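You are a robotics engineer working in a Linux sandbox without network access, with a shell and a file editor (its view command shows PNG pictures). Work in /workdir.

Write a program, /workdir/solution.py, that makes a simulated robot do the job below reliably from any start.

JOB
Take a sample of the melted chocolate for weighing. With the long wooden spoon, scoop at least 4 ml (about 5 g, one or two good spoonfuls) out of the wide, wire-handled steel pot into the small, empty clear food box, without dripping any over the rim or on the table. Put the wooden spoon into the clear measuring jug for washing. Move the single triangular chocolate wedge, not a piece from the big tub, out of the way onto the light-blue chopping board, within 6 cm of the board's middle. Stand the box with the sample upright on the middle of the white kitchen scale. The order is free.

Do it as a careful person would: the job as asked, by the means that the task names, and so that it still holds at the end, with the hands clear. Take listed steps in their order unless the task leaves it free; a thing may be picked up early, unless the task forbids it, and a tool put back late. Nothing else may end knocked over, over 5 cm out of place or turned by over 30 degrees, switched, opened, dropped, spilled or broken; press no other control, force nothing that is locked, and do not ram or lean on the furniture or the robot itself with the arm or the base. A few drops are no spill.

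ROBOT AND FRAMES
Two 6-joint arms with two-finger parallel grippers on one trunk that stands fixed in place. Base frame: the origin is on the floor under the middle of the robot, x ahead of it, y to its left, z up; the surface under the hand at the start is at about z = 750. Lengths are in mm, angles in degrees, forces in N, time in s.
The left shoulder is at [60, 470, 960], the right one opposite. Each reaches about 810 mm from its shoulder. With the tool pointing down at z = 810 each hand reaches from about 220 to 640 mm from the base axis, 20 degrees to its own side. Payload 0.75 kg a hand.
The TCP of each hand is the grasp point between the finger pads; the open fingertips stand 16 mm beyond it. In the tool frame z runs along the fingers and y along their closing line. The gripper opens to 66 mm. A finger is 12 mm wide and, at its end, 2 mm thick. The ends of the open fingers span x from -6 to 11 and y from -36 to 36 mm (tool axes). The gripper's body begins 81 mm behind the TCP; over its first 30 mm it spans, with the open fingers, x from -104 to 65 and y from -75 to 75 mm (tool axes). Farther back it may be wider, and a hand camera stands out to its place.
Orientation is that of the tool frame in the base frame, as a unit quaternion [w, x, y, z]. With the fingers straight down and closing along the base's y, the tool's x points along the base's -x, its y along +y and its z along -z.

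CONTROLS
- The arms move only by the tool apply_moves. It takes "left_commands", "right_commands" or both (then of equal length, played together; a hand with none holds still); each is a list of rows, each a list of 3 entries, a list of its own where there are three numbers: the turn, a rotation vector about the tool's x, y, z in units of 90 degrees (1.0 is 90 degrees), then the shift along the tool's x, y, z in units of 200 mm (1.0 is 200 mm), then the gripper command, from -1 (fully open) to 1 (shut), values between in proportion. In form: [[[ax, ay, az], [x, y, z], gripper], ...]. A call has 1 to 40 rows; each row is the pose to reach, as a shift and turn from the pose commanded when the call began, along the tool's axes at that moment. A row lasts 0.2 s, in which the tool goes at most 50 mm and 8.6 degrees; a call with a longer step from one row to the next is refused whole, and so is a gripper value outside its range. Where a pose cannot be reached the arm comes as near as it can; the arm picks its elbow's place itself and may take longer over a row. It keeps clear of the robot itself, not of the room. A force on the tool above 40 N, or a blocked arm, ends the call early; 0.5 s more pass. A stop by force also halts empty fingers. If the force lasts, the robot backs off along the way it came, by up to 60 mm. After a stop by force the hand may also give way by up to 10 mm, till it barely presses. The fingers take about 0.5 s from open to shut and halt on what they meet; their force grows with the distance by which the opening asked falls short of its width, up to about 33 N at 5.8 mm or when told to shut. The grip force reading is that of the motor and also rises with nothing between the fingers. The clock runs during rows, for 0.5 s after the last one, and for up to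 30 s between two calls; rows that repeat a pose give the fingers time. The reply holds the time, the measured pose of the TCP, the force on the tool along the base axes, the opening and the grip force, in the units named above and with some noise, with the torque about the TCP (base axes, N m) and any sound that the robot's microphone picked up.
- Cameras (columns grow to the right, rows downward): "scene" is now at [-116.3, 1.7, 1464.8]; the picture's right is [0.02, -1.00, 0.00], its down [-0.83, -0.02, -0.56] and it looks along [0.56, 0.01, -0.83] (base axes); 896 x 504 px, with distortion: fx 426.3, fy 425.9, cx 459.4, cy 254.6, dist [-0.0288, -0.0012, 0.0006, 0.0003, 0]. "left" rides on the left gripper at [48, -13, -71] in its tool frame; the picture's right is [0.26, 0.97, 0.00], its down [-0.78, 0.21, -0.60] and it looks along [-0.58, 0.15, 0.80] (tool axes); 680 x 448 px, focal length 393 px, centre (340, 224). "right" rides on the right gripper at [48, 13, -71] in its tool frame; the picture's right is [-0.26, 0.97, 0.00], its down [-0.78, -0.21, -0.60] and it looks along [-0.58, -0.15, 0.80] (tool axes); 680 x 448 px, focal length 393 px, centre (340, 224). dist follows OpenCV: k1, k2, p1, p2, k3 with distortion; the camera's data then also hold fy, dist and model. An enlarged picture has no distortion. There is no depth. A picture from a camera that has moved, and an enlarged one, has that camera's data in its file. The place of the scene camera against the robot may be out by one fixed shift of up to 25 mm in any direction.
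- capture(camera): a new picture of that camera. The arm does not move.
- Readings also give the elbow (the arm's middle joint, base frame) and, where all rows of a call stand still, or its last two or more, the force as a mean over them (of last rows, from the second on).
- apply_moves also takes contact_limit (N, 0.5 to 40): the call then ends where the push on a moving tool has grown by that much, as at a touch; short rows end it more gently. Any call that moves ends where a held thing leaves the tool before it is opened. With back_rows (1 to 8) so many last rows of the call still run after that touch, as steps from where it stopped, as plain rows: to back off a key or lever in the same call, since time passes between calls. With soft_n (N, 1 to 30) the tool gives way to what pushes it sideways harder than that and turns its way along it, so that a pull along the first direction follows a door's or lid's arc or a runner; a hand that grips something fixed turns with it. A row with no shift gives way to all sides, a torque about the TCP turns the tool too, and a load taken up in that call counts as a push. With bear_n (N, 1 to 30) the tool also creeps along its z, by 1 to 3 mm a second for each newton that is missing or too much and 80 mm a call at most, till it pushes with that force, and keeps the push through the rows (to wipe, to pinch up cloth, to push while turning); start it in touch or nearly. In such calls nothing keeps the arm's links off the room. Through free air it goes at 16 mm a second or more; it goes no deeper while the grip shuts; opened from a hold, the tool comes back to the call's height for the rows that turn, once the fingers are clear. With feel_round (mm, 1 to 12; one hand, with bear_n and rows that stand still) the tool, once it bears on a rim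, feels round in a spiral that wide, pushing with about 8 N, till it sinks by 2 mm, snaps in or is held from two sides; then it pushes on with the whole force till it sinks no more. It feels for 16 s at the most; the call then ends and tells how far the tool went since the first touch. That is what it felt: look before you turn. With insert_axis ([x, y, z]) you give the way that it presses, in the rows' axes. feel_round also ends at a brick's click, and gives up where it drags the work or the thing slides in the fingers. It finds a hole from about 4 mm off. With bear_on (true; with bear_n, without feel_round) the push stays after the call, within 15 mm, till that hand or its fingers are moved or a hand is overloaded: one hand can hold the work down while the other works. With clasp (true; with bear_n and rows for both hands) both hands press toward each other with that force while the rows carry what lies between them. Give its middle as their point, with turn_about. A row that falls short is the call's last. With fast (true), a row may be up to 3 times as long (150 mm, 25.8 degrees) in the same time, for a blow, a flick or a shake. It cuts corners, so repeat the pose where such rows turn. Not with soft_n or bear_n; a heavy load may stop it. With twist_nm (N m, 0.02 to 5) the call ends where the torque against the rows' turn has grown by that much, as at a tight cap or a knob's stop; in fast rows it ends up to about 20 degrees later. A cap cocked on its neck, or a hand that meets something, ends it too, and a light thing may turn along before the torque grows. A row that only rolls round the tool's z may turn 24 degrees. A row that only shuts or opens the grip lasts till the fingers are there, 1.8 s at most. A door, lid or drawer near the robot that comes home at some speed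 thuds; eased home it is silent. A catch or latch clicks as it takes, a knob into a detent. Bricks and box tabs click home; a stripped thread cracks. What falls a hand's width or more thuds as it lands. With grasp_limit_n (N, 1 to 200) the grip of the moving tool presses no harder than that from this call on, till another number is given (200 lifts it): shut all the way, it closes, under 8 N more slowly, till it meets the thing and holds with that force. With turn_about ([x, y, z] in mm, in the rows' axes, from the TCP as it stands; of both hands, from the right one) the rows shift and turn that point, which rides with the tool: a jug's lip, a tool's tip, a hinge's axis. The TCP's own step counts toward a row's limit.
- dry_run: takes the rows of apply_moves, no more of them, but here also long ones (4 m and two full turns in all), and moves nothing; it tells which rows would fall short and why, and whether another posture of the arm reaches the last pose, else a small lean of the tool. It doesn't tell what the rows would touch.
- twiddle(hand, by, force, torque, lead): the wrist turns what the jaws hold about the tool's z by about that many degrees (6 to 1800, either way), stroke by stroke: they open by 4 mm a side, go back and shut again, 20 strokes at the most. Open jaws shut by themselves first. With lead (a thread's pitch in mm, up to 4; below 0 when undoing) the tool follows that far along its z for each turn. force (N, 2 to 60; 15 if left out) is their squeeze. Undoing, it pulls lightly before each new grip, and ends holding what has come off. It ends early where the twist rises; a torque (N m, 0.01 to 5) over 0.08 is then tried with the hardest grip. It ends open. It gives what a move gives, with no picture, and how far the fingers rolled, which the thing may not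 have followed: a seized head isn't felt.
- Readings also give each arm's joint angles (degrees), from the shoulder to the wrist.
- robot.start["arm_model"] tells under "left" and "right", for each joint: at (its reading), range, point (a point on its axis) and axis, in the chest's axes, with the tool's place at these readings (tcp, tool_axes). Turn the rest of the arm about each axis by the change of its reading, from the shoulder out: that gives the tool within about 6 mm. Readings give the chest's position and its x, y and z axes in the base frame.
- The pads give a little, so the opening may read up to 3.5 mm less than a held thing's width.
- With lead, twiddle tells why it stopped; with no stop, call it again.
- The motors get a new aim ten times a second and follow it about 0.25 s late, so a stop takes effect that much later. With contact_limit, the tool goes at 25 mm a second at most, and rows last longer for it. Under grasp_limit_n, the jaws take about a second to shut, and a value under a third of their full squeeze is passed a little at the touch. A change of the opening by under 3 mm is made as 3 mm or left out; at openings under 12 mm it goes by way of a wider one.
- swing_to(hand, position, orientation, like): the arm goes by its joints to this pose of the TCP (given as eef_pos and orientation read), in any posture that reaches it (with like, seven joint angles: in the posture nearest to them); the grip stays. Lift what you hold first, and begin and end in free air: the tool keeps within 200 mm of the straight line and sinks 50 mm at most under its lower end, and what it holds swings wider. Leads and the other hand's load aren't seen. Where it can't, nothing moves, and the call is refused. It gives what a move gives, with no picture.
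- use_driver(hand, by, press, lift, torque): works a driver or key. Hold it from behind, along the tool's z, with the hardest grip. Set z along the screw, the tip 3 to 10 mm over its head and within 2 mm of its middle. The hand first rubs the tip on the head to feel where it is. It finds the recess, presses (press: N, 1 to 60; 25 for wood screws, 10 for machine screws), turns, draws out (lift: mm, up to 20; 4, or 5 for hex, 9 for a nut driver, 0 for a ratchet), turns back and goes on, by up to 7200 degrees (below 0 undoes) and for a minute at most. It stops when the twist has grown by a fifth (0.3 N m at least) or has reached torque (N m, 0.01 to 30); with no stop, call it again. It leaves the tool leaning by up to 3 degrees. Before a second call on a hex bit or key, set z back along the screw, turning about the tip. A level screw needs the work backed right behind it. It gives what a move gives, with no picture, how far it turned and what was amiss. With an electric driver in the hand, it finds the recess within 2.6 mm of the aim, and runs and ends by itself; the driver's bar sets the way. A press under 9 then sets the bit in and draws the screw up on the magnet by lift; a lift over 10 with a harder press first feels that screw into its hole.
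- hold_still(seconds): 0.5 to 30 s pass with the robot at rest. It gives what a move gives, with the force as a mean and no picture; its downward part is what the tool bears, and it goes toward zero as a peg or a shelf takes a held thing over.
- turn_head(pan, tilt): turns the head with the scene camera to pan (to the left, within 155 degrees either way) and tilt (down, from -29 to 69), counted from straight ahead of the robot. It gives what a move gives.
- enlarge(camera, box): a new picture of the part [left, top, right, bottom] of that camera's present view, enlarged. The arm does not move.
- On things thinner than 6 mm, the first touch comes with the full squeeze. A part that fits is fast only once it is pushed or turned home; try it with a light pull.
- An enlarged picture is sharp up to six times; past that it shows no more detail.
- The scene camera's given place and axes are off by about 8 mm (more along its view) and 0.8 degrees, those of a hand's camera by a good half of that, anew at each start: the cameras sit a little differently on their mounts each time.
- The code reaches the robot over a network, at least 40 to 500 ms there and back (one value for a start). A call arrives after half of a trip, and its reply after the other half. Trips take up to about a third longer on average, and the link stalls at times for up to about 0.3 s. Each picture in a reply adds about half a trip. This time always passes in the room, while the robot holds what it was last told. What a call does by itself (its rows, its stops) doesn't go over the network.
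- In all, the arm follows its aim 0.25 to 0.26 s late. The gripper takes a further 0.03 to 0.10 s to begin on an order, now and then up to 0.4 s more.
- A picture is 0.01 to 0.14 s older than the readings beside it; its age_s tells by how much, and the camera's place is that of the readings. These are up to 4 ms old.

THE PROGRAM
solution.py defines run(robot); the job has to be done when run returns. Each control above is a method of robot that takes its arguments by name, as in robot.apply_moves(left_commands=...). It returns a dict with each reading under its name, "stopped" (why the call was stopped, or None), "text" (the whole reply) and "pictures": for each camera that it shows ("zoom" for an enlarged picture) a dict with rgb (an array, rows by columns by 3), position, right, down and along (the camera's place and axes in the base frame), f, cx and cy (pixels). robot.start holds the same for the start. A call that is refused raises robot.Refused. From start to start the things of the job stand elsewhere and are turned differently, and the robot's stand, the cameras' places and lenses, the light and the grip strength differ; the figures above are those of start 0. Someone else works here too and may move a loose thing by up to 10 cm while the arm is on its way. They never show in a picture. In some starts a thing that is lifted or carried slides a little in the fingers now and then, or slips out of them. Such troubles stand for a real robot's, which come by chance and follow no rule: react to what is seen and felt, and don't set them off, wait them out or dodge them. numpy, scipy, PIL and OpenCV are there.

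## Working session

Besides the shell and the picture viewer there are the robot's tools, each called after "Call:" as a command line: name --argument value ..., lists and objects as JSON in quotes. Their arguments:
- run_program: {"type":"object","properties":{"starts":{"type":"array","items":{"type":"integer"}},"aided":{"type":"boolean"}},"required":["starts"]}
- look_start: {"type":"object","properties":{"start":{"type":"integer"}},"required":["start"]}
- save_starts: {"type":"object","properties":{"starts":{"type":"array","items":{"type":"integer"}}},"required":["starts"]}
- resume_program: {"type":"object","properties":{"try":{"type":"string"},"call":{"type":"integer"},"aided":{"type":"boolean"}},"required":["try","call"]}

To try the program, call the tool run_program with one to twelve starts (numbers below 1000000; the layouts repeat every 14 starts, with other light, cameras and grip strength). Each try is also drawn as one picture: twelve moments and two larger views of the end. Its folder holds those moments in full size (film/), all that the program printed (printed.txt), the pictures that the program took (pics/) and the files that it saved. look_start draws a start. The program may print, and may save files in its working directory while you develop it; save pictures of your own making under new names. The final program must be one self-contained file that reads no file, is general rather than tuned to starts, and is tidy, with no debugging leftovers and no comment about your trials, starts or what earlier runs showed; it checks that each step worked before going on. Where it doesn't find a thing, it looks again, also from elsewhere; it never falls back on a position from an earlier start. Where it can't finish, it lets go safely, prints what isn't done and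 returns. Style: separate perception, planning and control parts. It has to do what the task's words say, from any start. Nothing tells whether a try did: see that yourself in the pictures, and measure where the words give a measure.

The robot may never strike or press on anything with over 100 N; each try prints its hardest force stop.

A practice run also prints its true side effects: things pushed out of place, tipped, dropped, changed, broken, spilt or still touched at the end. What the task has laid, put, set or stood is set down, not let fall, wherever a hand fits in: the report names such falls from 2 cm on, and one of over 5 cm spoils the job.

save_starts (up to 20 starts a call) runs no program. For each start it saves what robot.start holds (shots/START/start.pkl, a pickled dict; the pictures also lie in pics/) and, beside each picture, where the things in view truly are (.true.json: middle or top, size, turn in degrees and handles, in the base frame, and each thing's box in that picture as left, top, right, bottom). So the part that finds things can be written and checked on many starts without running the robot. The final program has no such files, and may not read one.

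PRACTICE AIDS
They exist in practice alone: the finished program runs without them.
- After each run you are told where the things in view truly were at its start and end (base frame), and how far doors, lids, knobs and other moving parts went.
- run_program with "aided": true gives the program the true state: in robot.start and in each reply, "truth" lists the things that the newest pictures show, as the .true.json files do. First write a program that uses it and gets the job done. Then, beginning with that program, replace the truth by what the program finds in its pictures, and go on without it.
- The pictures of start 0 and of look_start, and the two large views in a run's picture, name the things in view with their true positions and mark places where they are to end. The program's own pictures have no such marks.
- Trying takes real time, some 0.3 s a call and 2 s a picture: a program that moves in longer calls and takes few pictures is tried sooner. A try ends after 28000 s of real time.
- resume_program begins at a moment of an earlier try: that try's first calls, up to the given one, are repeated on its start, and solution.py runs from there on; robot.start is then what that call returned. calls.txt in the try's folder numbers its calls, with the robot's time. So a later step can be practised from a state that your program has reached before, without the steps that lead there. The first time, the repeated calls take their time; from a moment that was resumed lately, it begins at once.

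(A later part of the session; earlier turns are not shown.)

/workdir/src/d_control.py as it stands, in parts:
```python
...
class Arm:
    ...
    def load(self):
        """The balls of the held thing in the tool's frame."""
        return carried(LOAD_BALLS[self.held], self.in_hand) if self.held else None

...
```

View /tmp/m.png

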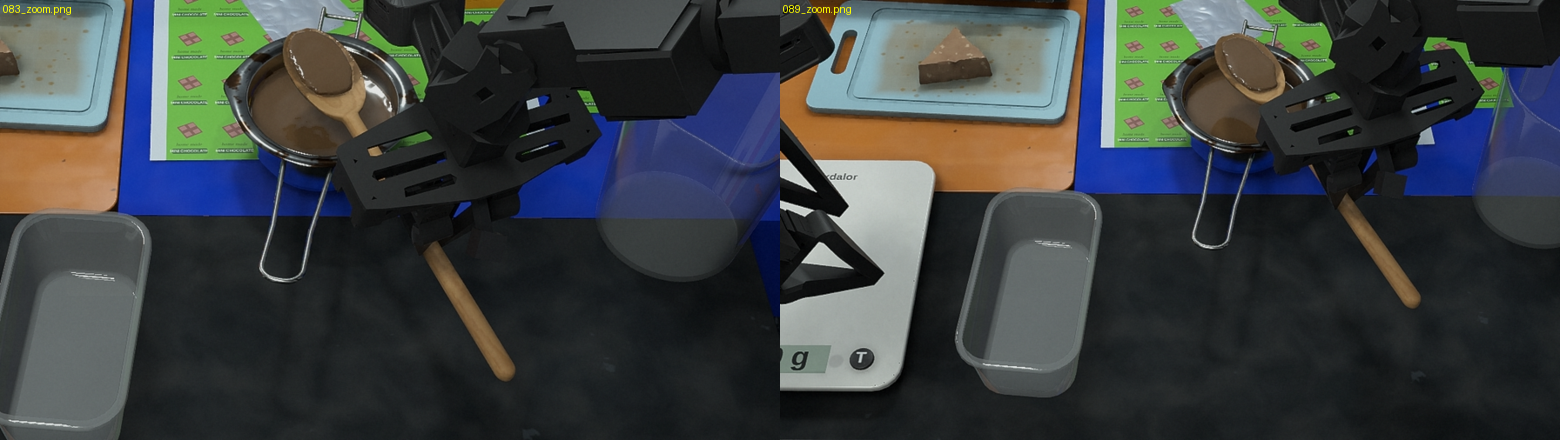

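```bash
cd /workdir; nproc; python3 - <<'EOF'
import pickle
s=pickle.load(open('/workdir/shots/0/start.pkl','rb'))
for j in s['arm_model']['right']['joints'] if 'joints' in s['arm_model']['right'] else s['arm_model']['right'].items(): print(j)
EOF
time python3 dev/simplan.py; grep -h "TROUBLE" runs/02[4-9]*/say.txt | grep -o "Trouble('[^']*')" | sort | uniq -c
```

```text
2
('at', [60.44, 17.12, 0.0, 62.97, 0.07, 100.62, 60.27])
('range', [[-175.0, 175.0], [-104.0, 70.0], [0.0, 0.0], [2.0, 178.0], [-175.0, 175.0], [-105.0, 126.0], [-175.0, 175.0]])
('point', [[60.0, -470.0, -48.1], [60.0, -470.0, 0.0], [60.0, -470.0, 0.0], [131.6, -343.7, 269.2], [228.8, -172.3, 303.6], [277.4, -86.6, 320.8], [276.6, -87.7, 216.1]])
('axis', [[0.0, 0.0, 1.0], [-0.8699, 0.4933, 0.0], [0.0, 0.0, 0.0], [-0.8699, 0.4933, 0.0], [0.4859, 0.8569, 0.1721], [-0.87, 0.4931, 0.0012], [-0.0072, -0.0103, -0.9999]])
('slides', [False, False, False, False, False, False, False])
('tcp', [276.0, -88.7, 121.1])
('tool_axes', [[-1.0, -0.0024, 0.0064], [-0.0024, 0.9999, -0.0103], [-0.0064, -0.0103, -0.9999]])
0 244s cpu 1s looks:94-100 wedge[-5,-7 z0.47,-0.03] move_w:20-94 spoon[-44,3 z0.28,-0.25] add_sp:42-100 add_sp:42-100 spoon_:53-100 gap 27 away:94-100 d box[3,-42 z0.00,0.00] weigh_:45-94
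1 241s cpu 1s looks:94-100 wedge[1,-8 z-0.47,0.03] move_w:36-98 spoon[-44,2 z0.28,-0.17] add_sp:37-105 add_sp:37-105 spoon_:58-101 gap 24 away:94-101 d box[-3,-42 z0.00,0.00] weigh_:48-94
2 240s cpu 1s looks:94-100 wedge[1,-8 z-0.47,0.03] move_w:54-94 spoon[-44,1 z0.28,-0.08] add_sp:35-103 add_sp:38-103 spoon_:60-99 gap 21 away:94-99 d box[3,-42 z0.00,0.00] weigh_:47-94
3 244s cpu 1s looks:94-100 wedge[-5,-7 z0.47,-0.03] move_w:20-94 spoon[-42,-1 z0.14,0.09] add_sp:23-106 add_sp:43-106 spoon_:65-105 gap 61 away:94-105 d box[3,-42 z0.00,0.00] weigh_:45-94
4 247s cpu 1s looks:94-100 wedge[1,-8 z-0.47,0.03] move_w:54-94 spoon[-44,1 z0.28,-0.08] add_sp:35-103 add_sp:38-103 spoon_:60-99 gap 21 away:94-99 d box[3,-42 z0.00,0.00] weigh_:43-94
5 235s cpu 1s looks:94-100 wedge[1,-8 z-0.47,0.03] move_w:54-94 spoon[-60,0 z0.28,0.00] add_sp:34-108 add_sp:37-108 spoon_:60-104 gap 34 away:94-104 d box[3,-42 z0.00,0.00] weigh_:47-94
6 254s cpu 2s looks:94-100 wedge[1,-8 z-0.47,0.03] move_w:54-94 spoon[-44,1 z0.28,-0.08] add_sp:38-103 add_sp:38-103 spoon_:60-99 gap 21 away:94-99 d box[3,-42 z0.00,0.00] weigh_:43-94
7 254s cpu 2s looks:94-100 wedge[1,-8 z-0.47,0.03] move_w:54-94 spoon[-44,0 z0.28,0.00] add_sp:35-102 add_sp:35-102 spoon_:58-104 gap 25 away:94-104 d box[3,-42 z0.00,0.00] weigh_:43-94
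8 243s cpu 1s looks:94-100 wedge[1,-8 z-0.47,0.03] move_w:36-98 spoon[-60,2 z0.28,-0.17] add_sp:38-107 add_sp:38-107 spoon_:58-101 gap 29 away:94-101 d box[3,-42 z0.00,0.00] weigh_:52-94
9 245s cpu 1s looks:94-100 wedge[1,-8 z-0.47,0.03] move_w:36-98 spoon[-44,1 z0.28,-0.08] add_sp:37-109 add_sp:39-109 spoon_:60-107 gap 30 away:94-107 d box[3,-42 z0.00,0.00] weigh_:52-94
10 247s cpu 2s looks:94-100 wedge[1,-8 z-0.47,0.03] move_w:54-94 spoon[-60,-1 z0.28,0.08] add_sp:21-108 add_sp:37-108 spoon_:60-106 gap 72 away:94-106 d box[3,-42 z0.00,0.00] weigh_:43-94
11 233s cpu 1s looks:94-100 wedge[1,-8 z-0.47,0.03] move_w:54-94 spoon[-60,3 z0.28,-0.25] add_sp:44-106 add_sp:44-106 spoon_:53-102 gap 23 away:94-102 d box[3,-42 z0.00,0.00] weigh_:47-94
12 248s cpu 2s looks:94-100 wedge[1,-8 z-0.47,0.03] move_w:54-94 spoon[-44,0 z0.28,0.00] add_sp:35-102 add_sp:35-102 spoon_:58-102 gap 25 away:94-102 d box[3,-42 z0.00,0.00] weigh_:47-94
13 241s cpu 1s looks:94-100 wedge[1,-8 z-0.47,0.03] move_w:36-98 spoon[-44,-1 z0.28,0.08] add_sp:24-107 add_sp:37-107 spoon_:59-106 gap 71 away:94-106 d box[-3,-42 z0.00,0.00] weigh_:47-94
      2 Trouble('no free way to carry the spoon')
     16 Trouble('no free way to move the hand')
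     10 Trouble('no free way to the pot')
      1 Trouble('the chocolate wedge is not in the left hand')
      1 Trouble('the left arm was stopped: out of reach')
     13 Trouble('the measuring jug has been moved')
      1 Trouble('the right arm was stopped: stopped in row 10 (right hand): the held thing left the tool; the commanded pose is now the measured one')
      2 Trouble('the right arm was stopped: stopped in row 12 (right hand): the held thing left the tool; the commanded pose is now the measured one')
      1 Trouble('the spoon comes up empty')
      9 Trouble('the spoon is not to be seen in the hand')
      1 Trouble('the wooden spoon is not in the right hand')
      1 Trouble('the wooden spoon is not under the hand')
real	0m20.365s
user	0m20.477s
sys	0m0.048s
```

```bash
cd /workdir; python3 - <<'EOF'
import pickle,glob,numpy as np
# who was moved by "someone", and when
for d in sorted(glob.glob('runs/0[12]*_start*')):
    try: st,calls=pickle.load(open(d+'/calls.pkl','rb'))
    except Exception: continue
    last={}; held=False
    for i,(k,kw,r) in enumerate([('s',{},st)]+calls):
        for t in r.get('truth',[]) or []:
            if 'centre' not in t: continue
            n=t['name']; c=np.array(t['centre'])
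            if n in last:
                c0,y0,i0=last[n]
                if np.linalg.norm((c-c0)[:2])>15 and abs(c[2]-c0[2])<2 and c[2]<825 and (n!='wooden spoon' or c[2]<762) and (n!='chocolate wedge' or c[2]<781) and (n!='food box' or c[2]<783):
                    print(d[5:],n,c0,c,round(np.linalg.norm(c-c0)),y0,t.get('yaw'),'call',i0,i)
            last[n]=(c,t.get('yaw'),i)
EOF
```

```text
018_start15 chocolate wedge [431. 293. 779.] [398. 279. 779.] 36 -90.0 -99.0 call 25 26
018_start16 gold pouch [ 734. -202.  751.] [ 738. -152.  751.] 50 None None call 39 49
019_start15 gold pouch [ 784. -202.  751.] [ 788. -152.  751.] 50 None None call 65 65
019_start15 gold pouch [ 788. -152.  751.] [ 784. -202.  751.] 50 None None call 65 66
019_start15 gold pouch [ 784. -202.  751.] [ 788. -152.  751.] 50 None None call 66 66
019_start15 gold pouch [ 788. -152.  751.] [ 784. -202.  751.] 50 None None call 66 67
019_start15 gold pouch [ 784. -202.  751.] [ 788. -152.  751.] 50 None None call 67 67
019_start15 gold pouch [ 788. -152.  751.] [ 784. -202.  751.] 50 None None call 67 68
019_start15 gold pouch [ 784. -202.  751.] [ 788. -152.  751.] 50 None None call 68 68
019_start15 gold pouch [ 788. -152.  751.] [ 784. -202.  751.] 50 None None call 68 69
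019_start15 gold pouch [ 784. -202.  751.] [ 788. -152.  751.] 50 None None call 69 69
019_start15 gold pouch [ 788. -152.  751.] [ 784. -202.  751.] 50 None None call 69 70
019_start15 gold pouch [ 784. -202.  751.] [ 788. -152.  751.] 50 None None call 70 70
019_start15 gold pouch [ 788. -152.  751.] [ 784. -202.  751.] 50 None None call 70 71
019_start15 gold pouch [ 784. -202.  751.] [ 788. -152.  751.] 50 None None call 71 71
019_start15 gold pouch [ 788. -152.  751.] [ 784. -202.  751.] 50 None None call 71 72
019_start15 gold pouch [ 784. -202.  751.] [ 788. -152.  751.] 50 None None call 72 72
019_start15 gold pouch [ 788. -152.  751.] [ 784. -202.  751.] 50 None None call 72 73
019_start15 gold pouch [ 784. -202.  751.] [ 788. -152.  751.] 50 None None call 73 73
019_start15 gold pouch [ 788. -152.  751.] [ 784. -202.  751.] 50 None None call 73 86
019_start15 gold pouch [ 784. -202.  751.] [ 795. -172.  752.] 32 None None call 86 86
019_start15 gold pouch [ 788. -152.  751.] [ 784. -202.  751.] 50 None None call 86 87
019_start15 gold pouch [ 784. -202.  751.] [ 795. -172.  752.] 32 None None call 87 87
019_start15 gold pouch [ 795. -172.  752.] [ 784. -202.  751.] 32 None None call 87 88
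019_start15 gold pouch [ 784. -202.  751.] [ 795. -172.  752.] 32 None None call 88 88
019_start15 gold pouch [ 795. -172.  752.] [ 784. -202.  751.] 32 None None call 88 89
019_start15 gold pouch [ 784. -202.  751.] [ 795. -172.  752.] 32 None None call 89 89
019_start15 gold pouch [ 795. -172.  752.] [ 784. -202.  751.] 32 None None call 89 93
019_start15 gold pouch [ 784. -202.  751.] [ 795. -172.  752.] 32 None None call 93 93
019_start15 gold pouch [ 788. -152.  751.] [ 784. -202.  751.] 50 None None call 93 94
019_start15 gold pouch [ 784. -202.  751.] [ 795. -172.  752.] 32 None None call 94 94
019_start15 gold pouch [ 788. -152.  751.] [ 784. -202.  751.] 50 None None call 94 95
019_start15 gold pouch [ 784. -202.  751.] [ 795. -172.  752.] 32 None None call 95 95
021_start14 melting pot [399. -84. 784.] [439. -82. 784.] 40 -91.0 -66.0 call 63 64
021_start14 gold pouch [ 734. -252.  751.] [ 739. -201.  751.] 51 None None call 52 65
021_start14 melting pot [442. -79. 784.] [483. -74. 785.] 41 -66.0 -60.0 call 71 72
021_start14 gold pouch [ 739. -201.  751.] [ 734. -251.  751.] 50 None None call 72 72
021_start14 gold pouch [ 734. -251.  751.] [ 739. -201.  751.] 50 None None call 72 73
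021_start14 gold pouch [ 739. -201.  751.] [ 734. -251.  751.] 50 None None call 73 73
021_start14 gold pouch [ 734. -251.  751.] [ 739. -201.  751.] 50 None None call 73 74
021_start14 gold pouch [ 739. -201.  751.] [ 734. -251.  751.] 50 None None call 74 74
021_start14 gold pouch [ 734. -251.  751.] [ 739. -201.  751.] 50 None None call 74 75
021_start14 gold pouch [ 739. -201.  751.] [ 734. -251.  751.] 50 None None call 75 75
021_start14 gold pouch [ 734. -251.  751.] [ 739. -201.  751.] 50 None None call 75 76
021_start14 gold pouch [ 739. -201.  751.] [ 734. -251.  751.] 50 None None call 76 76
021_start14 gold pouch [ 734. -251.  751.] [ 739. -201.  751.] 50 None None call 76 77
021_start14 gold pouch [ 739. -201.  751.] [ 734. -251.  751.] 50 None None call 77 77
021_start14 melting pot [483. -74. 785.] [535. -61. 785.] 54 -60.0 -61.0 call 77 78
021_start14 gold pouch [ 734. -251.  751.] [ 739. -201.  751.] 50 None None call 77 78
021_start14 melting pot [536. -60. 785.] [581. -49. 785.] 46 -61.0 -61.0 call 84 85
021_start14 melting pot [583. -49. 785.] [612. -38. 785.] 31 -61.0 -74.0 call 90 91
021_start14 gold pouch [ 739. -201.  751.] [ 734. -251.  751.] 50 None None call 123 146
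021_start14 gold pouch [ 734. -251.  751.] [ 739. -201.  751.] 50 None None call 157 157
021_start14 gold pouch [ 739. -201.  751.] [ 734. -251.  751.] 50 None None call 157 158
021_start14 gold pouch [ 734. -251.  751.] [ 739. -201.  751.] 50 None None call 158 158
021_start14 gold pouch [ 739. -201.  751.] [ 734. -251.  751.] 50 None None call 158 176
021_start25 gold pouch [ 738. -152.  751.] [ 734. -202.  751.] 50 None None call 36 37
021_start25 gold pouch [ 734. -202.  751.] [ 738. -152.  751.] 50 None None call 37 37
021_start25 gold pouch [ 738. -152.  751.] [ 734. -202.  751.] 50 None None call 37 38
021_start25 gold pouch [ 734. -202.  751.] [ 738. -152.  751.] 50 None None call 38 38
021_start25 gold pouch [ 738. -152.  751.] [ 734. -202.  751.] 50 None None call 38 39
021_start25 gold pouch [ 734. -202.  751.] [ 738. -152.  751.] 50 None None call 39 39
021_start25 gold pouch [ 738. -152.  751.] [ 734. -202.  751.] 50 None None call 39 40
021_start25 gold pouch [ 734. -202.  751.] [ 738. -152.  751.] 50 None None call 40 40
021_start25 gold pouch [ 738. -152.  751.] [ 734. -202.  751.] 50 None None call 40 41
021_start25 gold pouch [ 734. -202.  751.] [ 738. -152.  751.] 50 None None call 41 41
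021_start25 gold pouch [ 738. -152.  751.] [ 734. -202.  751.] 50 None None call 41 42
021_start25 gold pouch [ 734. -202.  751.] [ 738. -152.  751.] 50 None None call 42 42
021_start25 gold pouch [ 738. -152.  751.] [ 734. -202.  751.] 50 None None call 42 43
021_start25 gold pouch [ 734. -202.  751.] [ 738. -152.  751.] 50 None None call 43 43
021_start25 gold pouch [ 738. -152.  751.] [ 734. -202.  751.] 50 None None call 43 44
021_start25 gold pouch [ 734. -202.  751.] [ 738. -152.  751.] 50 None None call 44 44
021_start25 gold pouch [ 738. -152.  751.] [ 734. -202.  751.] 50 None None call 44 45
021_start25 gold pouch [ 734. -202.  751.] [ 738. -152.  751.] 50 None None call 45 45
021_start25 gold pouch [ 738. -152.  751.] [ 734. -202.  751.] 50 None None call 45 46
021_start25 gold pouch [ 734. -202.  751.] [ 738. -152.  751.] 50 None None call 46 46
021_start25 gold pouch [ 738. -152.  751.] [ 734. -202.  751.] 50 None None call 46 47
021_start25 gold pouch [ 734. -202.  751.] [ 738. -152.  751.] 50 None None call 47 47
021_start25 gold pouch [ 738. -152.  751.] [ 734. -202.  751.] 50 None None call 47 48
021_start25 gold pouch [ 734. -202.  751.] [ 738. -152.  751.] 50 None None call 48 48
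021_start25 gold pouch [ 738. -152.  751.] [ 734. -202.  751.] 50 None None call 48 49
021_start25 gold pouch [ 734. -202.  751.] [ 738. -152.  751.] 50 None None call 49 49
021_start25 gold pouch [ 738. -152.  751.] [ 734. -202.  751.] 50 None None call 49 50
021_start25 gold pouch [ 734. -202.  751.] [ 738. -152.  751.] 50 None None call 50 50
021_start25 gold pouch [ 738. -152.  751.] [ 734. -202.  751.] 50 None None call 50 51
021_start25 gold pouch [ 734. -202.  751.] [ 738. -152.  751.] 50 None None call 51 51
021_start25 gold pouch [ 738. -152.  751.] [ 734. -202.  751.] 50 None None call 51 52
021_start25 gold pouch [ 734. -202.  751.] [ 738. -152.  751.] 50 None None call 52 52
021_start25 gold pouch [ 738. -152.  751.] [ 734. -202.  751.] 50 None None call 52 53
021_start25 gold pouch [ 734. -202.  751.] [ 738. -152.  751.] 50 None None call 53 53
021_start25 gold pouch [ 738. -152.  751.] [ 734. -202.  751.] 50 None None call 53 54
021_start25 gold pouch [ 734. -202.  751.] [ 738. -152.  751.] 50 None None call 54 54
021_start25 gold pouch [ 738. -152.  751.] [ 734. -202.  751.] 50 None None call 54 55
021_start25 gold pouch [ 734. -202.  751.] [ 738. -152.  751.] 50 None None call 55 55
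021_start25 gold pouch [ 738. -152.  751.] [ 734. -202.  751.] 50 None None call 55 56
021_start25 gold pouch [ 734. -202.  751.] [ 738. -152.  751.] 50 None None call 56 56
021_start25 gold pouch [ 738. -152.  751.] [ 734. -202.  751.] 50 None None call 56 57
021_start25 gold pouch [ 734. -202.  751.] [ 738. -152.  751.] 50 None None call 57 57
021_start25 gold pouch [ 738. -152.  751.] [ 734. -202.  751.] 50 None None call 57 58
021_start25 gold pouch [ 734. -202.  751.] [ 738. -152.  751.] 50 None None call 58 58
021_start25 gold pouch [ 738. -152.  751.] [ 734. -202.  751.] 50 None None call 58 59
021_start25 gold pouch [ 734. -202.  751.] [ 738. -152.  751.] 50 None None call 59 59
022_start15 gold pouch [ 784. -202.  751.] [ 788. -152.  751.] 50 None None call 43 43
022_start15 gold pouch [ 788. -152.  751.] [ 784. -202.  751.] 50 None None call 43 44
022_start15 gold pouch [ 784. -202.  751.] [ 788. -152.  751.] 50 None None call 44 44
022_start15 gold pouch [ 788. -152.  751.] [ 784. -202.  751.] 50 None None call 44 45
022_start15 gold pouch [ 784. -202.  751.] [ 788. -152.  751.] 50 None None call 45 45
022_start15 gold pouch [ 788. -152.  751.] [ 784. -202.  751.] 50 None None call 45 46
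022_start15 gold pouch [ 784. -202.  751.] [ 788. -152.  751.] 50 None None call 46 46
023_start15 gold pouch [ 784. -202.  751.] [ 788. -152.  751.] 50 None None call 44 44
023_start15 gold pouch [ 788. -152.  751.] [ 784. -202.  751.] 50 None None call 44 45
023_start15 gold pouch [ 784. -202.  751.] [ 788. -152.  751.] 50 None None call 45 45
023_start15 gold pouch [ 788. -152.  751.] [ 784. -202.  751.] 50 None None call 45 46
023_start15 gold pouch [ 784. -202.  751.] [ 788. -152.  751.] 50 None None call 46 46
023_start15 gold pouch [ 788. -152.  751.] [ 784. -202.  751.] 50 None None call 46 47
023_start15 gold pouch [ 784. -202.  751.] [ 788. -152.  751.] 50 None None call 47 47
023_start15 gold pouch [ 788. -152.  751.] [ 784. -202.  751.] 50 None None call 47 48
023_start15 gold pouch [ 784. -202.  751.] [ 788. -152.  751.] 50 None None call 50 50
023_start15 gold pouch [ 788. -152.  751.] [ 784. -202.  751.] 50 None None call 50 51
023_start15 gold pouch [ 784. -202.  751.] [ 788. -152.  751.] 50 None None call 54 54
023_start15 gold pouch [ 788. -152.  751.] [ 784. -202.  751.] 50 None None call 54 55
023_start15 gold pouch [ 784. -202.  751.] [ 788. -152.  751.] 50 None None call 55 55
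023_start15 gold pouch [ 788. -152.  751.] [ 784. -202.  751.] 50 None None call 55 56
023_start15 gold pouch [ 784. -202.  751.] [ 788. -152.  751.] 50 None None call 56 56
023_start15 gold pouch [ 788. -152.  751.] [ 784. -202.  751.] 50 None None call 56 57
023_start15 gold pouch [ 784. -202.  751.] [ 788. -152.  751.] 50 None None call 57 57
023_start15 gold pouch [ 788. -152.  751.] [ 784. -202.  751.] 50 None None call 57 58
023_start15 gold pouch [ 784. -202.  751.] [ 788. -152.  751.] 50 None None call 58 58
023_start15 gold pouch [ 788. -152.  751.] [ 784. -202.  751.] 50 None None call 58 59
023_start15 gold pouch [ 784. -202.  751.] [ 788. -152.  751.] 50 None None call 61 61
023_start15 gold pouch [ 788. -152.  751.] [ 784. -202.  751.] 50 None None call 61 62
023_start15 gold pouch [ 784. -202.  751.] [ 788. -152.  751.] 50 None None call 65 65
023_start15 gold pouch [ 788. -152.  751.] [ 784. -202.  751.] 50 None None call 65 66
023_start15 gold pouch [ 784. -202.  751.] [ 788. -152.  751.] 50 None None call 66 66
023_start15 gold pouch [ 788. -152.  751.] [ 784. -202.  751.] 50 None None call 66 67
023_start15 gold pouch [ 784. -202.  751.] [ 788. -152.  751.] 50 None None call 67 67
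023_start15 gold pouch [ 788. -152.  751.] [ 784. -202.  751.] 50 None None call 67 68
023_start15 gold pouch [ 784. -202.  751.] [ 788. -152.  751.] 50 None None call 68 68
023_start15 gold pouch [ 788. -152.  751.] [ 784. -202.  751.] 50 None None call 68 69
023_start15 gold pouch [ 784. -202.  751.] [ 788. -152.  751.] 50 None None call 71 71
023_start15 gold pouch [ 788. -152.  751.] [ 784. -202.  751.] 50 None None call 71 72
023_start15 gold pouch [ 784. -202.  751.] [ 788. -152.  751.] 50 None None call 75 75
023_start15 gold pouch [ 788. -152.  751.] [ 784. -202.  751.] 50 None None call 75 76
023_start15 gold pouch [ 784. -202.  751.] [ 788. -152.  751.] 50 None None call 76 76
023_start15 gold pouch [ 788. -152.  751.] [ 784. -202.  751.] 50 None None call 76 77
023_start15 gold pouch [ 784. -202.  751.] [ 788. -152.  751.] 50 None None call 77 77
023_start15 gold pouch [ 788. -152.  751.] [ 784. -202.  751.] 50 None None call 77 78
023_start15 gold pouch [ 784. -202.  751.] [ 788. -152.  751.] 50 None None call 78 78
023_start15 gold pouch [ 788. -152.  751.] [ 784. -202.  751.] 50 None None call 78 79
023_start15 gold pouch [ 784. -202.  751.] [ 788. -152.  751.] 50 None None call 81 81
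023_start15 gold pouch [ 788. -152.  751.] [ 784. -202.  751.] 50 None None call 81 82
023_start15 gold pouch [ 784. -202.  751.] [ 788. -152.  751.] 50 None None call 84 85
023_start15 gold pouch [ 788. -152.  751.] [ 784. -202.  751.] 50 None None call 85 85
023_start15 gold pouch [ 784. -202.  751.] [ 788. -152.  751.] 50 None None call 85 86
023_start15 gold pouch [ 788. -152.  751.] [ 784. -202.  751.] 50 None None call 86 86
023_start15 gold pouch [ 784. -202.  751.] [ 788. -152.  751.] 50 None None call 87 87
023_start15 gold pouch [ 788. -152.  751.] [ 784. -202.  751.] 50 None None call 87 88
023_start15 gold pouch [ 784. -202.  751.] [ 788. -152.  751.] 50 None None call 88 88
023_start15 gold pouch [ 788. -152.  751.] [ 784. -202.  751.] 50 None None call 88 89
023_start15 gold pouch [ 784. -202.  751.] [ 788. -152.  751.] 50 None None call 91 91
023_start15 gold pouch [ 788. -152.  751.] [ 784. -202.  751.] 50 None None call 91 92
023_start15 gold pouch [ 784. -202.  751.] [ 788. -152.  751.] 50 None None call 95 95
023_start15 gold pouch [ 788. -152.  751.] [ 784. -202.  751.] 50 None None call 95 96
023_start15 gold pouch [ 784. -202.  751.] [ 788. -152.  751.] 50 None None call 96 96
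023_start15 gold pouch [ 788. -152.  751.] [ 784. -202.  751.] 50 None None call 96 97
023_start15 gold pouch [ 784. -202.  751.] [ 788. -152.  751.] 50 None None call 97 97
023_start15 gold pouch [ 788. -152.  751.] [ 784. -202.  751.] 50 None None call 97 98
023_start15 gold pouch [ 784. -202.  751.] [ 788. -152.  751.] 50 None None call 98 98
023_start15 gold pouch [ 788. -152.  751.] [ 784. -202.  751.] 50 None None call 98 99
023_start15 gold pouch [ 784. -202.  751.] [ 788. -152.  751.] 50 None None call 101 101
023_start15 gold pouch [ 788. -152.  751.] [ 784. -202.  751.] 50 None None call 101 102
023_start15 gold pouch [ 784. -202.  751.] [ 788. -152.  751.] 50 None None call 105 105
023_start15 gold pouch [ 788. -152.  751.] [ 784. -202.  751.] 50 None None call 105 106
< truncated lines 174-528 >
... call 55 55
029_start37 gold pouch [ 788. -152.  751.] [ 784. -202.  751.] 50 None None call 55 56
029_start37 gold pouch [ 784. -202.  751.] [ 788. -152.  751.] 50 None None call 56 56
029_start37 gold pouch [ 788. -152.  751.] [ 784. -202.  751.] 50 None None call 56 57
029_start37 gold pouch [ 784. -202.  751.] [ 788. -152.  751.] 50 None None call 57 57
029_start37 gold pouch [ 788. -152.  751.] [ 784. -202.  751.] 50 None None call 57 58
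029_start37 gold pouch [ 784. -202.  751.] [ 788. -152.  751.] 50 None None call 58 58
029_start37 gold pouch [ 788. -152.  751.] [ 784. -202.  751.] 50 None None call 58 59
029_start37 gold pouch [ 784. -202.  751.] [ 788. -152.  751.] 50 None None call 59 59
029_start37 gold pouch [ 788. -152.  751.] [ 784. -202.  751.] 50 None None call 59 62
029_start37 gold pouch [ 784. -202.  751.] [ 788. -152.  751.] 50 None None call 65 65
029_start37 gold pouch [ 788. -152.  751.] [ 784. -202.  751.] 50 None None call 65 66
029_start37 gold pouch [ 784. -202.  751.] [ 788. -152.  751.] 50 None None call 66 66
029_start37 gold pouch [ 788. -152.  751.] [ 784. -202.  751.] 50 None None call 66 67
029_start37 gold pouch [ 784. -202.  751.] [ 788. -152.  751.] 50 None None call 67 67
029_start37 gold pouch [ 788. -152.  751.] [ 784. -202.  751.] 50 None None call 68 68
029_start37 gold pouch [ 784. -202.  751.] [ 788. -152.  751.] 50 None None call 69 69
029_start37 gold pouch [ 788. -152.  751.] [ 784. -202.  751.] 50 None None call 69 70
029_start37 gold pouch [ 784. -202.  751.] [ 788. -152.  751.] 50 None None call 70 70
029_start37 gold pouch [ 788. -152.  751.] [ 784. -202.  751.] 50 None None call 70 71
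029_start37 gold pouch [ 784. -202.  751.] [ 788. -152.  751.] 50 None None call 71 71
029_start37 gold pouch [ 788. -152.  751.] [ 784. -202.  751.] 50 None None call 71 72
029_start37 gold pouch [ 784. -202.  751.] [ 788. -152.  751.] 50 None None call 72 72
029_start37 gold pouch [ 788. -152.  751.] [ 784. -202.  751.] 50 None None call 72 73
029_start37 gold pouch [ 784. -202.  751.] [ 788. -152.  751.] 50 None None call 73 73
029_start37 gold pouch [ 788. -152.  751.] [ 784. -202.  751.] 50 None None call 73 74
029_start37 gold pouch [ 784. -202.  751.] [ 788. -152.  751.] 50 None None call 74 74
029_start37 gold pouch [ 788. -152.  751.] [ 784. -202.  751.] 50 None None call 74 75
029_start37 gold pouch [ 784. -202.  751.] [ 788. -152.  751.] 50 None None call 75 75
029_start37 gold pouch [ 788. -152.  751.] [ 784. -202.  751.] 50 None None call 75 76
029_start37 gold pouch [ 784. -202.  751.] [ 788. -152.  751.] 50 None None call 76 76
029_start37 gold pouch [ 788. -152.  751.] [ 784. -202.  751.] 50 None None call 76 86
029_start37 gold pouch [ 784. -202.  751.] [ 788. -152.  751.] 50 None None call 86 86
029_start37 gold pouch [ 788. -152.  751.] [ 784. -202.  751.] 50 None None call 86 87
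029_start37 gold pouch [ 784. -202.  751.] [ 788. -152.  751.] 50 None None call 87 87
029_start37 gold pouch [ 788. -152.  751.] [ 784. -202.  751.] 50 None None call 87 88
029_start37 gold pouch [ 784. -202.  751.] [ 788. -152.  751.] 50 None None call 88 88
029_start37 gold pouch [ 788. -152.  751.] [ 784. -202.  751.] 50 None None call 88 89
029_start37 gold pouch [ 784. -202.  751.] [ 795. -172.  752.] 32 None None call 89 89
029_start37 gold pouch [ 795. -172.  752.] [ 784. -202.  751.] 32 None None call 89 90
029_start37 gold pouch [ 784. -202.  751.] [ 795. -172.  752.] 32 None None call 90 90
029_start37 gold pouch [ 795. -172.  752.] [ 784. -202.  751.] 32 None None call 90 91
029_start37 gold pouch [ 784. -202.  751.] [ 795. -172.  752.] 32 None None call 91 91
029_start37 gold pouch [ 795. -172.  752.] [ 784. -202.  751.] 32 None None call 91 95
029_start37 gold pouch [ 784. -202.  751.] [ 795. -172.  752.] 32 None None call 95 95
029_start37 gold pouch [ 788. -152.  751.] [ 784. -202.  751.] 50 None None call 95 96
029_start37 gold pouch [ 784. -202.  751.] [ 795. -172.  752.] 32 None None call 96 96
029_start37 gold pouch [ 788. -152.  751.] [ 784. -202.  751.] 50 None None call 96 97
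029_start37 gold pouch [ 784. -202.  751.] [ 795. -172.  752.] 32 None None call 97 97
029_start37 gold pouch [ 788. -152.  751.] [ 784. -202.  751.] 50 None None call 97 98
029_start38 gold pouch [ 734. -202.  751.] [ 738. -152.  751.] 50 None None call 56 59
029_start38 gold pouch [ 738. -152.  751.] [ 734. -202.  751.] 50 None None call 122 123
029_start38 gold pouch [ 734. -202.  751.] [ 738. -152.  751.] 50 None None call 123 123
029_start38 gold pouch [ 738. -152.  751.] [ 734. -202.  751.] 50 None None call 123 124
029_start38 gold pouch [ 734. -202.  751.] [ 738. -152.  751.] 50 None None call 124 124
029_start38 gold pouch [ 738. -152.  751.] [ 734. -202.  751.] 50 None None call 124 125
029_start38 gold pouch [ 734. -202.  751.] [ 738. -152.  751.] 50 None None call 125 125
029_start38 gold pouch [ 738. -152.  751.] [ 734. -202.  751.] 50 None None call 125 126
029_start38 gold pouch [ 734. -202.  751.] [ 738. -152.  751.] 50 None None call 126 126
029_start38 gold pouch [ 738. -152.  751.] [ 734. -202.  751.] 50 None None call 127 127
029_start38 gold pouch [ 734. -202.  751.] [ 738. -152.  751.] 50 None None call 127 128
029_start38 gold pouch [ 738. -152.  751.] [ 734. -202.  751.] 50 None None call 128 128
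029_start38 gold pouch [ 734. -202.  751.] [ 738. -152.  751.] 50 None None call 129 129
029_start38 gold pouch [ 738. -152.  751.] [ 734. -202.  751.] 50 None None call 129 130
029_start38 gold pouch [ 734. -202.  751.] [ 738. -152.  751.] 50 None None call 130 130
029_start38 gold pouch [ 738. -152.  751.] [ 734. -202.  751.] 50 None None call 130 131
029_start38 gold pouch [ 734. -202.  751.] [ 738. -152.  751.] 50 None None call 131 131
029_start38 gold pouch [ 738. -152.  751.] [ 734. -202.  751.] 50 None None call 131 132
029_start38 gold pouch [ 734. -202.  751.] [ 738. -152.  751.] 50 None None call 132 132
029_start38 gold pouch [ 738. -152.  751.] [ 734. -202.  751.] 50 None None call 132 133
029_start38 gold pouch [ 734. -202.  751.] [ 745. -172.  752.] 32 None None call 139 139
029_start38 gold pouch [ 738. -152.  751.] [ 734. -202.  751.] 50 None None call 139 140
029_start38 gold pouch [ 734. -202.  751.] [ 745. -172.  752.] 32 None None call 140 140
029_start38 gold pouch [ 738. -152.  751.] [ 734. -202.  751.] 50 None None call 140 141
029_start38 gold pouch [ 734. -202.  751.] [ 745. -172.  752.] 32 None None call 141 141
029_start38 gold pouch [ 738. -152.  751.] [ 734. -202.  751.] 50 None None call 141 142
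029_start38 gold pouch [ 734. -202.  751.] [ 745. -172.  752.] 32 None None call 142 142
029_start40 wooden spoon [ 275. -132.  758.] [240. -85. 758.] 59 -95.0 -96.0 call 45 46
029_start40 wooden spoon [240. -85. 758.] [229. -70. 758.] 19 -96.0 -98.0 call 46 47
029_start41 gold pouch [ 784. -202.  751.] [ 788. -152.  751.] 50 None None call 60 66
029_start41 gold pouch [ 788. -152.  751.] [ 784. -202.  751.] 50 None None call 77 97
029_start41 gold pouch [ 784. -202.  751.] [ 788. -152.  751.] 50 None None call 97 97
029_start41 gold pouch [ 791. -160.  751.] [ 784. -202.  751.] 43 None None call 97 98
029_start41 gold pouch [ 784. -202.  751.] [ 788. -152.  751.] 50 None None call 98 98
029_start41 gold pouch [ 791. -160.  751.] [ 784. -202.  751.] 43 None None call 98 99
029_start41 gold pouch [ 784. -202.  751.] [ 795. -172.  752.] 32 None None call 99 99
029_start41 gold pouch [ 788. -152.  751.] [ 784. -202.  751.] 50 None None call 99 100
029_start41 gold pouch [ 784. -202.  751.] [ 795. -172.  752.] 32 None None call 100 100
029_start47 chocolate wedge [381. 293. 779.] [367. 285. 780.] 16 -90.0 -116.0 call 20 21
029_start47 gold pouch [ 738. -152.  751.] [ 734. -202.  751.] 50 None None call 42 42
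029_start47 gold pouch [ 734. -202.  751.] [ 738. -152.  751.] 50 None None call 42 43
029_start47 gold pouch [ 738. -152.  751.] [ 734. -202.  751.] 50 None None call 43 43
029_start47 gold pouch [ 734. -202.  751.] [ 738. -152.  751.] 50 None None call 43 44
029_start47 gold pouch [ 738. -152.  751.] [ 734. -202.  751.] 50 None None call 44 44
029_start47 gold pouch [ 734. -202.  751.] [ 738. -152.  751.] 50 None None call 44 45
029_start47 gold pouch [ 738. -152.  751.] [ 734. -202.  751.] 50 None None call 45 45
029_start47 gold pouch [ 734. -202.  751.] [ 738. -152.  751.] 50 None None call 45 46
029_start47 gold pouch [ 738. -152.  751.] [ 734. -202.  751.] 50 None None call 46 46
029_start47 gold pouch [ 734. -202.  751.] [ 738. -152.  751.] 50 None None call 46 47
029_start47 gold pouch [ 738. -152.  751.] [ 734. -202.  751.] 50 None None call 47 47
029_start47 gold pouch [ 734. -202.  751.] [ 738. -152.  751.] 50 None None call 47 48
029_start47 gold pouch [ 738. -152.  751.] [ 734. -202.  751.] 50 None None call 48 48
029_start47 gold pouch [ 734. -202.  751.] [ 738. -152.  751.] 50 None None call 48 49
029_start47 gold pouch [ 738. -152.  751.] [ 734. -202.  751.] 50 None None call 49 49
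029_start47 gold pouch [ 734. -202.  751.] [ 738. -152.  751.] 50 None None call 49 50
029_start47 gold pouch [ 738. -152.  751.] [ 734. -202.  751.] 50 None None call 50 50
029_start47 gold pouch [ 734. -202.  751.] [ 738. -152.  751.] 50 None None call 50 51
029_start47 gold pouch [ 738. -152.  751.] [ 734. -202.  751.] 50 None None call 51 51
029_start47 gold pouch [ 734. -202.  751.] [ 738. -152.  751.] 50 None None call 51 52
029_start47 gold pouch [ 738. -152.  751.] [ 734. -202.  751.] 50 None None call 52 52
029_start47 gold pouch [ 734. -202.  751.] [ 738. -152.  751.] 50 None None call 52 53
029_start47 gold pouch [ 738. -152.  751.] [ 734. -202.  751.] 50 None None call 53 53
029_start47 gold pouch [ 734. -202.  751.] [ 738. -152.  751.] 50 None None call 53 54
029_start47 gold pouch [ 738. -152.  751.] [ 734. -202.  751.] 50 None None call 54 54
029_start47 gold pouch [ 734. -202.  751.] [ 738. -152.  751.] 50 None None call 54 55
029_start47 gold pouch [ 738. -152.  751.] [ 734. -202.  751.] 50 None None call 55 55
029_start47 gold pouch [ 734. -202.  751.] [ 738. -152.  751.] 50 None None call 55 56
029_start47 gold pouch [ 738. -152.  751.] [ 734. -202.  751.] 50 None None call 56 56
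029_start47 gold pouch [ 734. -202.  751.] [ 738. -152.  751.] 50 None None call 56 57
029_start47 gold pouch [ 738. -152.  751.] [ 734. -202.  751.] 50 None None call 57 57
029_start47 gold pouch [ 734. -202.  751.] [ 738. -152.  751.] 50 None None call 57 58
029_start47 gold pouch [ 738. -152.  751.] [ 734. -202.  751.] 50 None None call 58 58
029_start47 gold pouch [ 734. -202.  751.] [ 738. -152.  751.] 50 None None call 58 59
029_start47 gold pouch [ 738. -152.  751.] [ 734. -202.  751.] 50 None None call 59 59
029_start47 gold pouch [ 734. -202.  751.] [ 738. -152.  751.] 50 None None call 59 60
029_start47 gold pouch [ 738. -152.  751.] [ 734. -202.  751.] 50 None None call 61 62
029_start47 gold pouch [ 734. -202.  751.] [ 738. -152.  751.] 50 None None call 64 65
029_start47 gold pouch [ 738. -152.  751.] [ 734. -202.  751.] 50 None None call 65 65
029_start47 gold pouch [ 734. -202.  751.] [ 738. -152.  751.] 50 None None call 65 66
029_start47 gold pouch [ 738. -152.  751.] [ 734. -202.  751.] 50 None None call 66 66
029_start47 gold pouch [ 734. -202.  751.] [ 738. -152.  751.] 50 None None call 66 67
029_start47 gold pouch [ 738. -152.  751.] [ 734. -202.  751.] 50 None None call 67 67
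029_start47 gold pouch [ 734. -202.  751.] [ 738. -152.  751.] 50 None None call 67 68
029_start47 gold pouch [ 738. -152.  751.] [ 734. -202.  751.] 50 None None call 68 68
029_start47 gold pouch [ 734. -202.  751.] [ 738. -152.  751.] 50 None None call 69 69
029_start47 gold pouch [ 738. -152.  751.] [ 734. -202.  751.] 50 None None call 69 70
029_start47 gold pouch [ 734. -202.  751.] [ 738. -152.  751.] 50 None None call 70 70
029_start47 gold pouch [ 738. -152.  751.] [ 734. -202.  751.] 50 None None call 70 71
029_start47 gold pouch [ 734. -202.  751.] [ 738. -152.  751.] 50 None None call 71 71
029_start47 gold pouch [ 738. -152.  751.] [ 734. -202.  751.] 50 None None call 71 72
029_start47 gold pouch [ 734. -202.  751.] [ 738. -152.  751.] 50 None None call 72 72
029_start47 gold pouch [ 738. -152.  751.] [ 734. -202.  751.] 50 None None call 72 73
029_start47 gold pouch [ 734. -202.  751.] [ 738. -152.  751.] 50 None None call 73 73
029_start47 gold pouch [ 738. -152.  751.] [ 734. -202.  751.] 50 None None call 73 74
029_start47 gold pouch [ 734. -202.  751.] [ 738. -152.  751.] 50 None None call 74 74
029_start47 gold pouch [ 738. -152.  751.] [ 734. -202.  751.] 50 None None call 74 75
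029_start47 gold pouch [ 734. -202.  751.] [ 738. -152.  751.] 50 None None call 75 75
029_start47 gold pouch [ 738. -152.  751.] [ 734. -202.  751.] 50 None None call 75 76
029_start47 gold pouch [ 734. -202.  751.] [ 738. -152.  751.] 50 None None call 76 76
029_start47 gold pouch [ 738. -152.  751.] [ 734. -202.  751.] 50 None None call 76 86
029_start47 gold pouch [ 734. -202.  751.] [ 738. -152.  751.] 50 None None call 86 86
029_start47 gold pouch [ 738. -152.  751.] [ 734. -202.  751.] 50 None None call 86 87
029_start47 gold pouch [ 734. -202.  751.] [ 738. -152.  751.] 50 None None call 87 87
029_start47 gold pouch [ 738. -152.  751.] [ 734. -202.  751.] 50 None None call 87 88
029_start47 gold pouch [ 734. -202.  751.] [ 738. -152.  751.] 50 None None call 88 88
029_start47 gold pouch [ 738. -152.  751.] [ 734. -202.  751.] 50 None None call 88 89
029_start47 gold pouch [ 734. -202.  751.] [ 745. -172.  752.] 32 None None call 95 95
029_start47 gold pouch [ 738. -152.  751.] [ 734. -202.  751.] 50 None None call 95 96
029_start47 gold pouch [ 734. -202.  751.] [ 745. -172.  752.] 32 None None call 96 96
029_start47 gold pouch [ 738. -152.  751.] [ 734. -202.  751.] 50 None None call 96 97
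029_start47 gold pouch [ 734. -202.  751.] [ 745. -172.  752.] 32 None None call 97 97
029_start47 gold pouch [ 738. -152.  751.] [ 734. -202.  751.] 50 None None call 97 98
029_start48 gold pouch [ 734. -202.  751.] [ 738. -152.  751.] 50 None None call 62 63
029_start48 gold pouch [ 738. -152.  751.] [ 734. -202.  751.] 50 None None call 66 66
029_start48 gold pouch [ 734. -202.  751.] [ 738. -152.  751.] 50 None None call 71 71
029_start48 gold pouch [ 738. -152.  751.] [ 734. -202.  751.] 50 None None call 71 72
029_start48 gold pouch [ 734. -202.  751.] [ 745. -172.  752.] 32 None None call 93 93
029_start48 gold pouch [ 738. -152.  751.] [ 734. -202.  751.] 50 None None call 93 94
029_start48 gold pouch [ 734. -202.  751.] [ 745. -172.  752.] 32 None None call 94 94
029_start48 gold pouch [ 738. -152.  751.] [ 734. -202.  751.] 50 None None call 94 95
029_start48 gold pouch [ 734. -202.  751.] [ 745. -172.  752.] 32 None None call 95 95
029_start48 gold pouch [ 738. -152.  751.] [ 734. -202.  751.] 50 None None call 95 96
```

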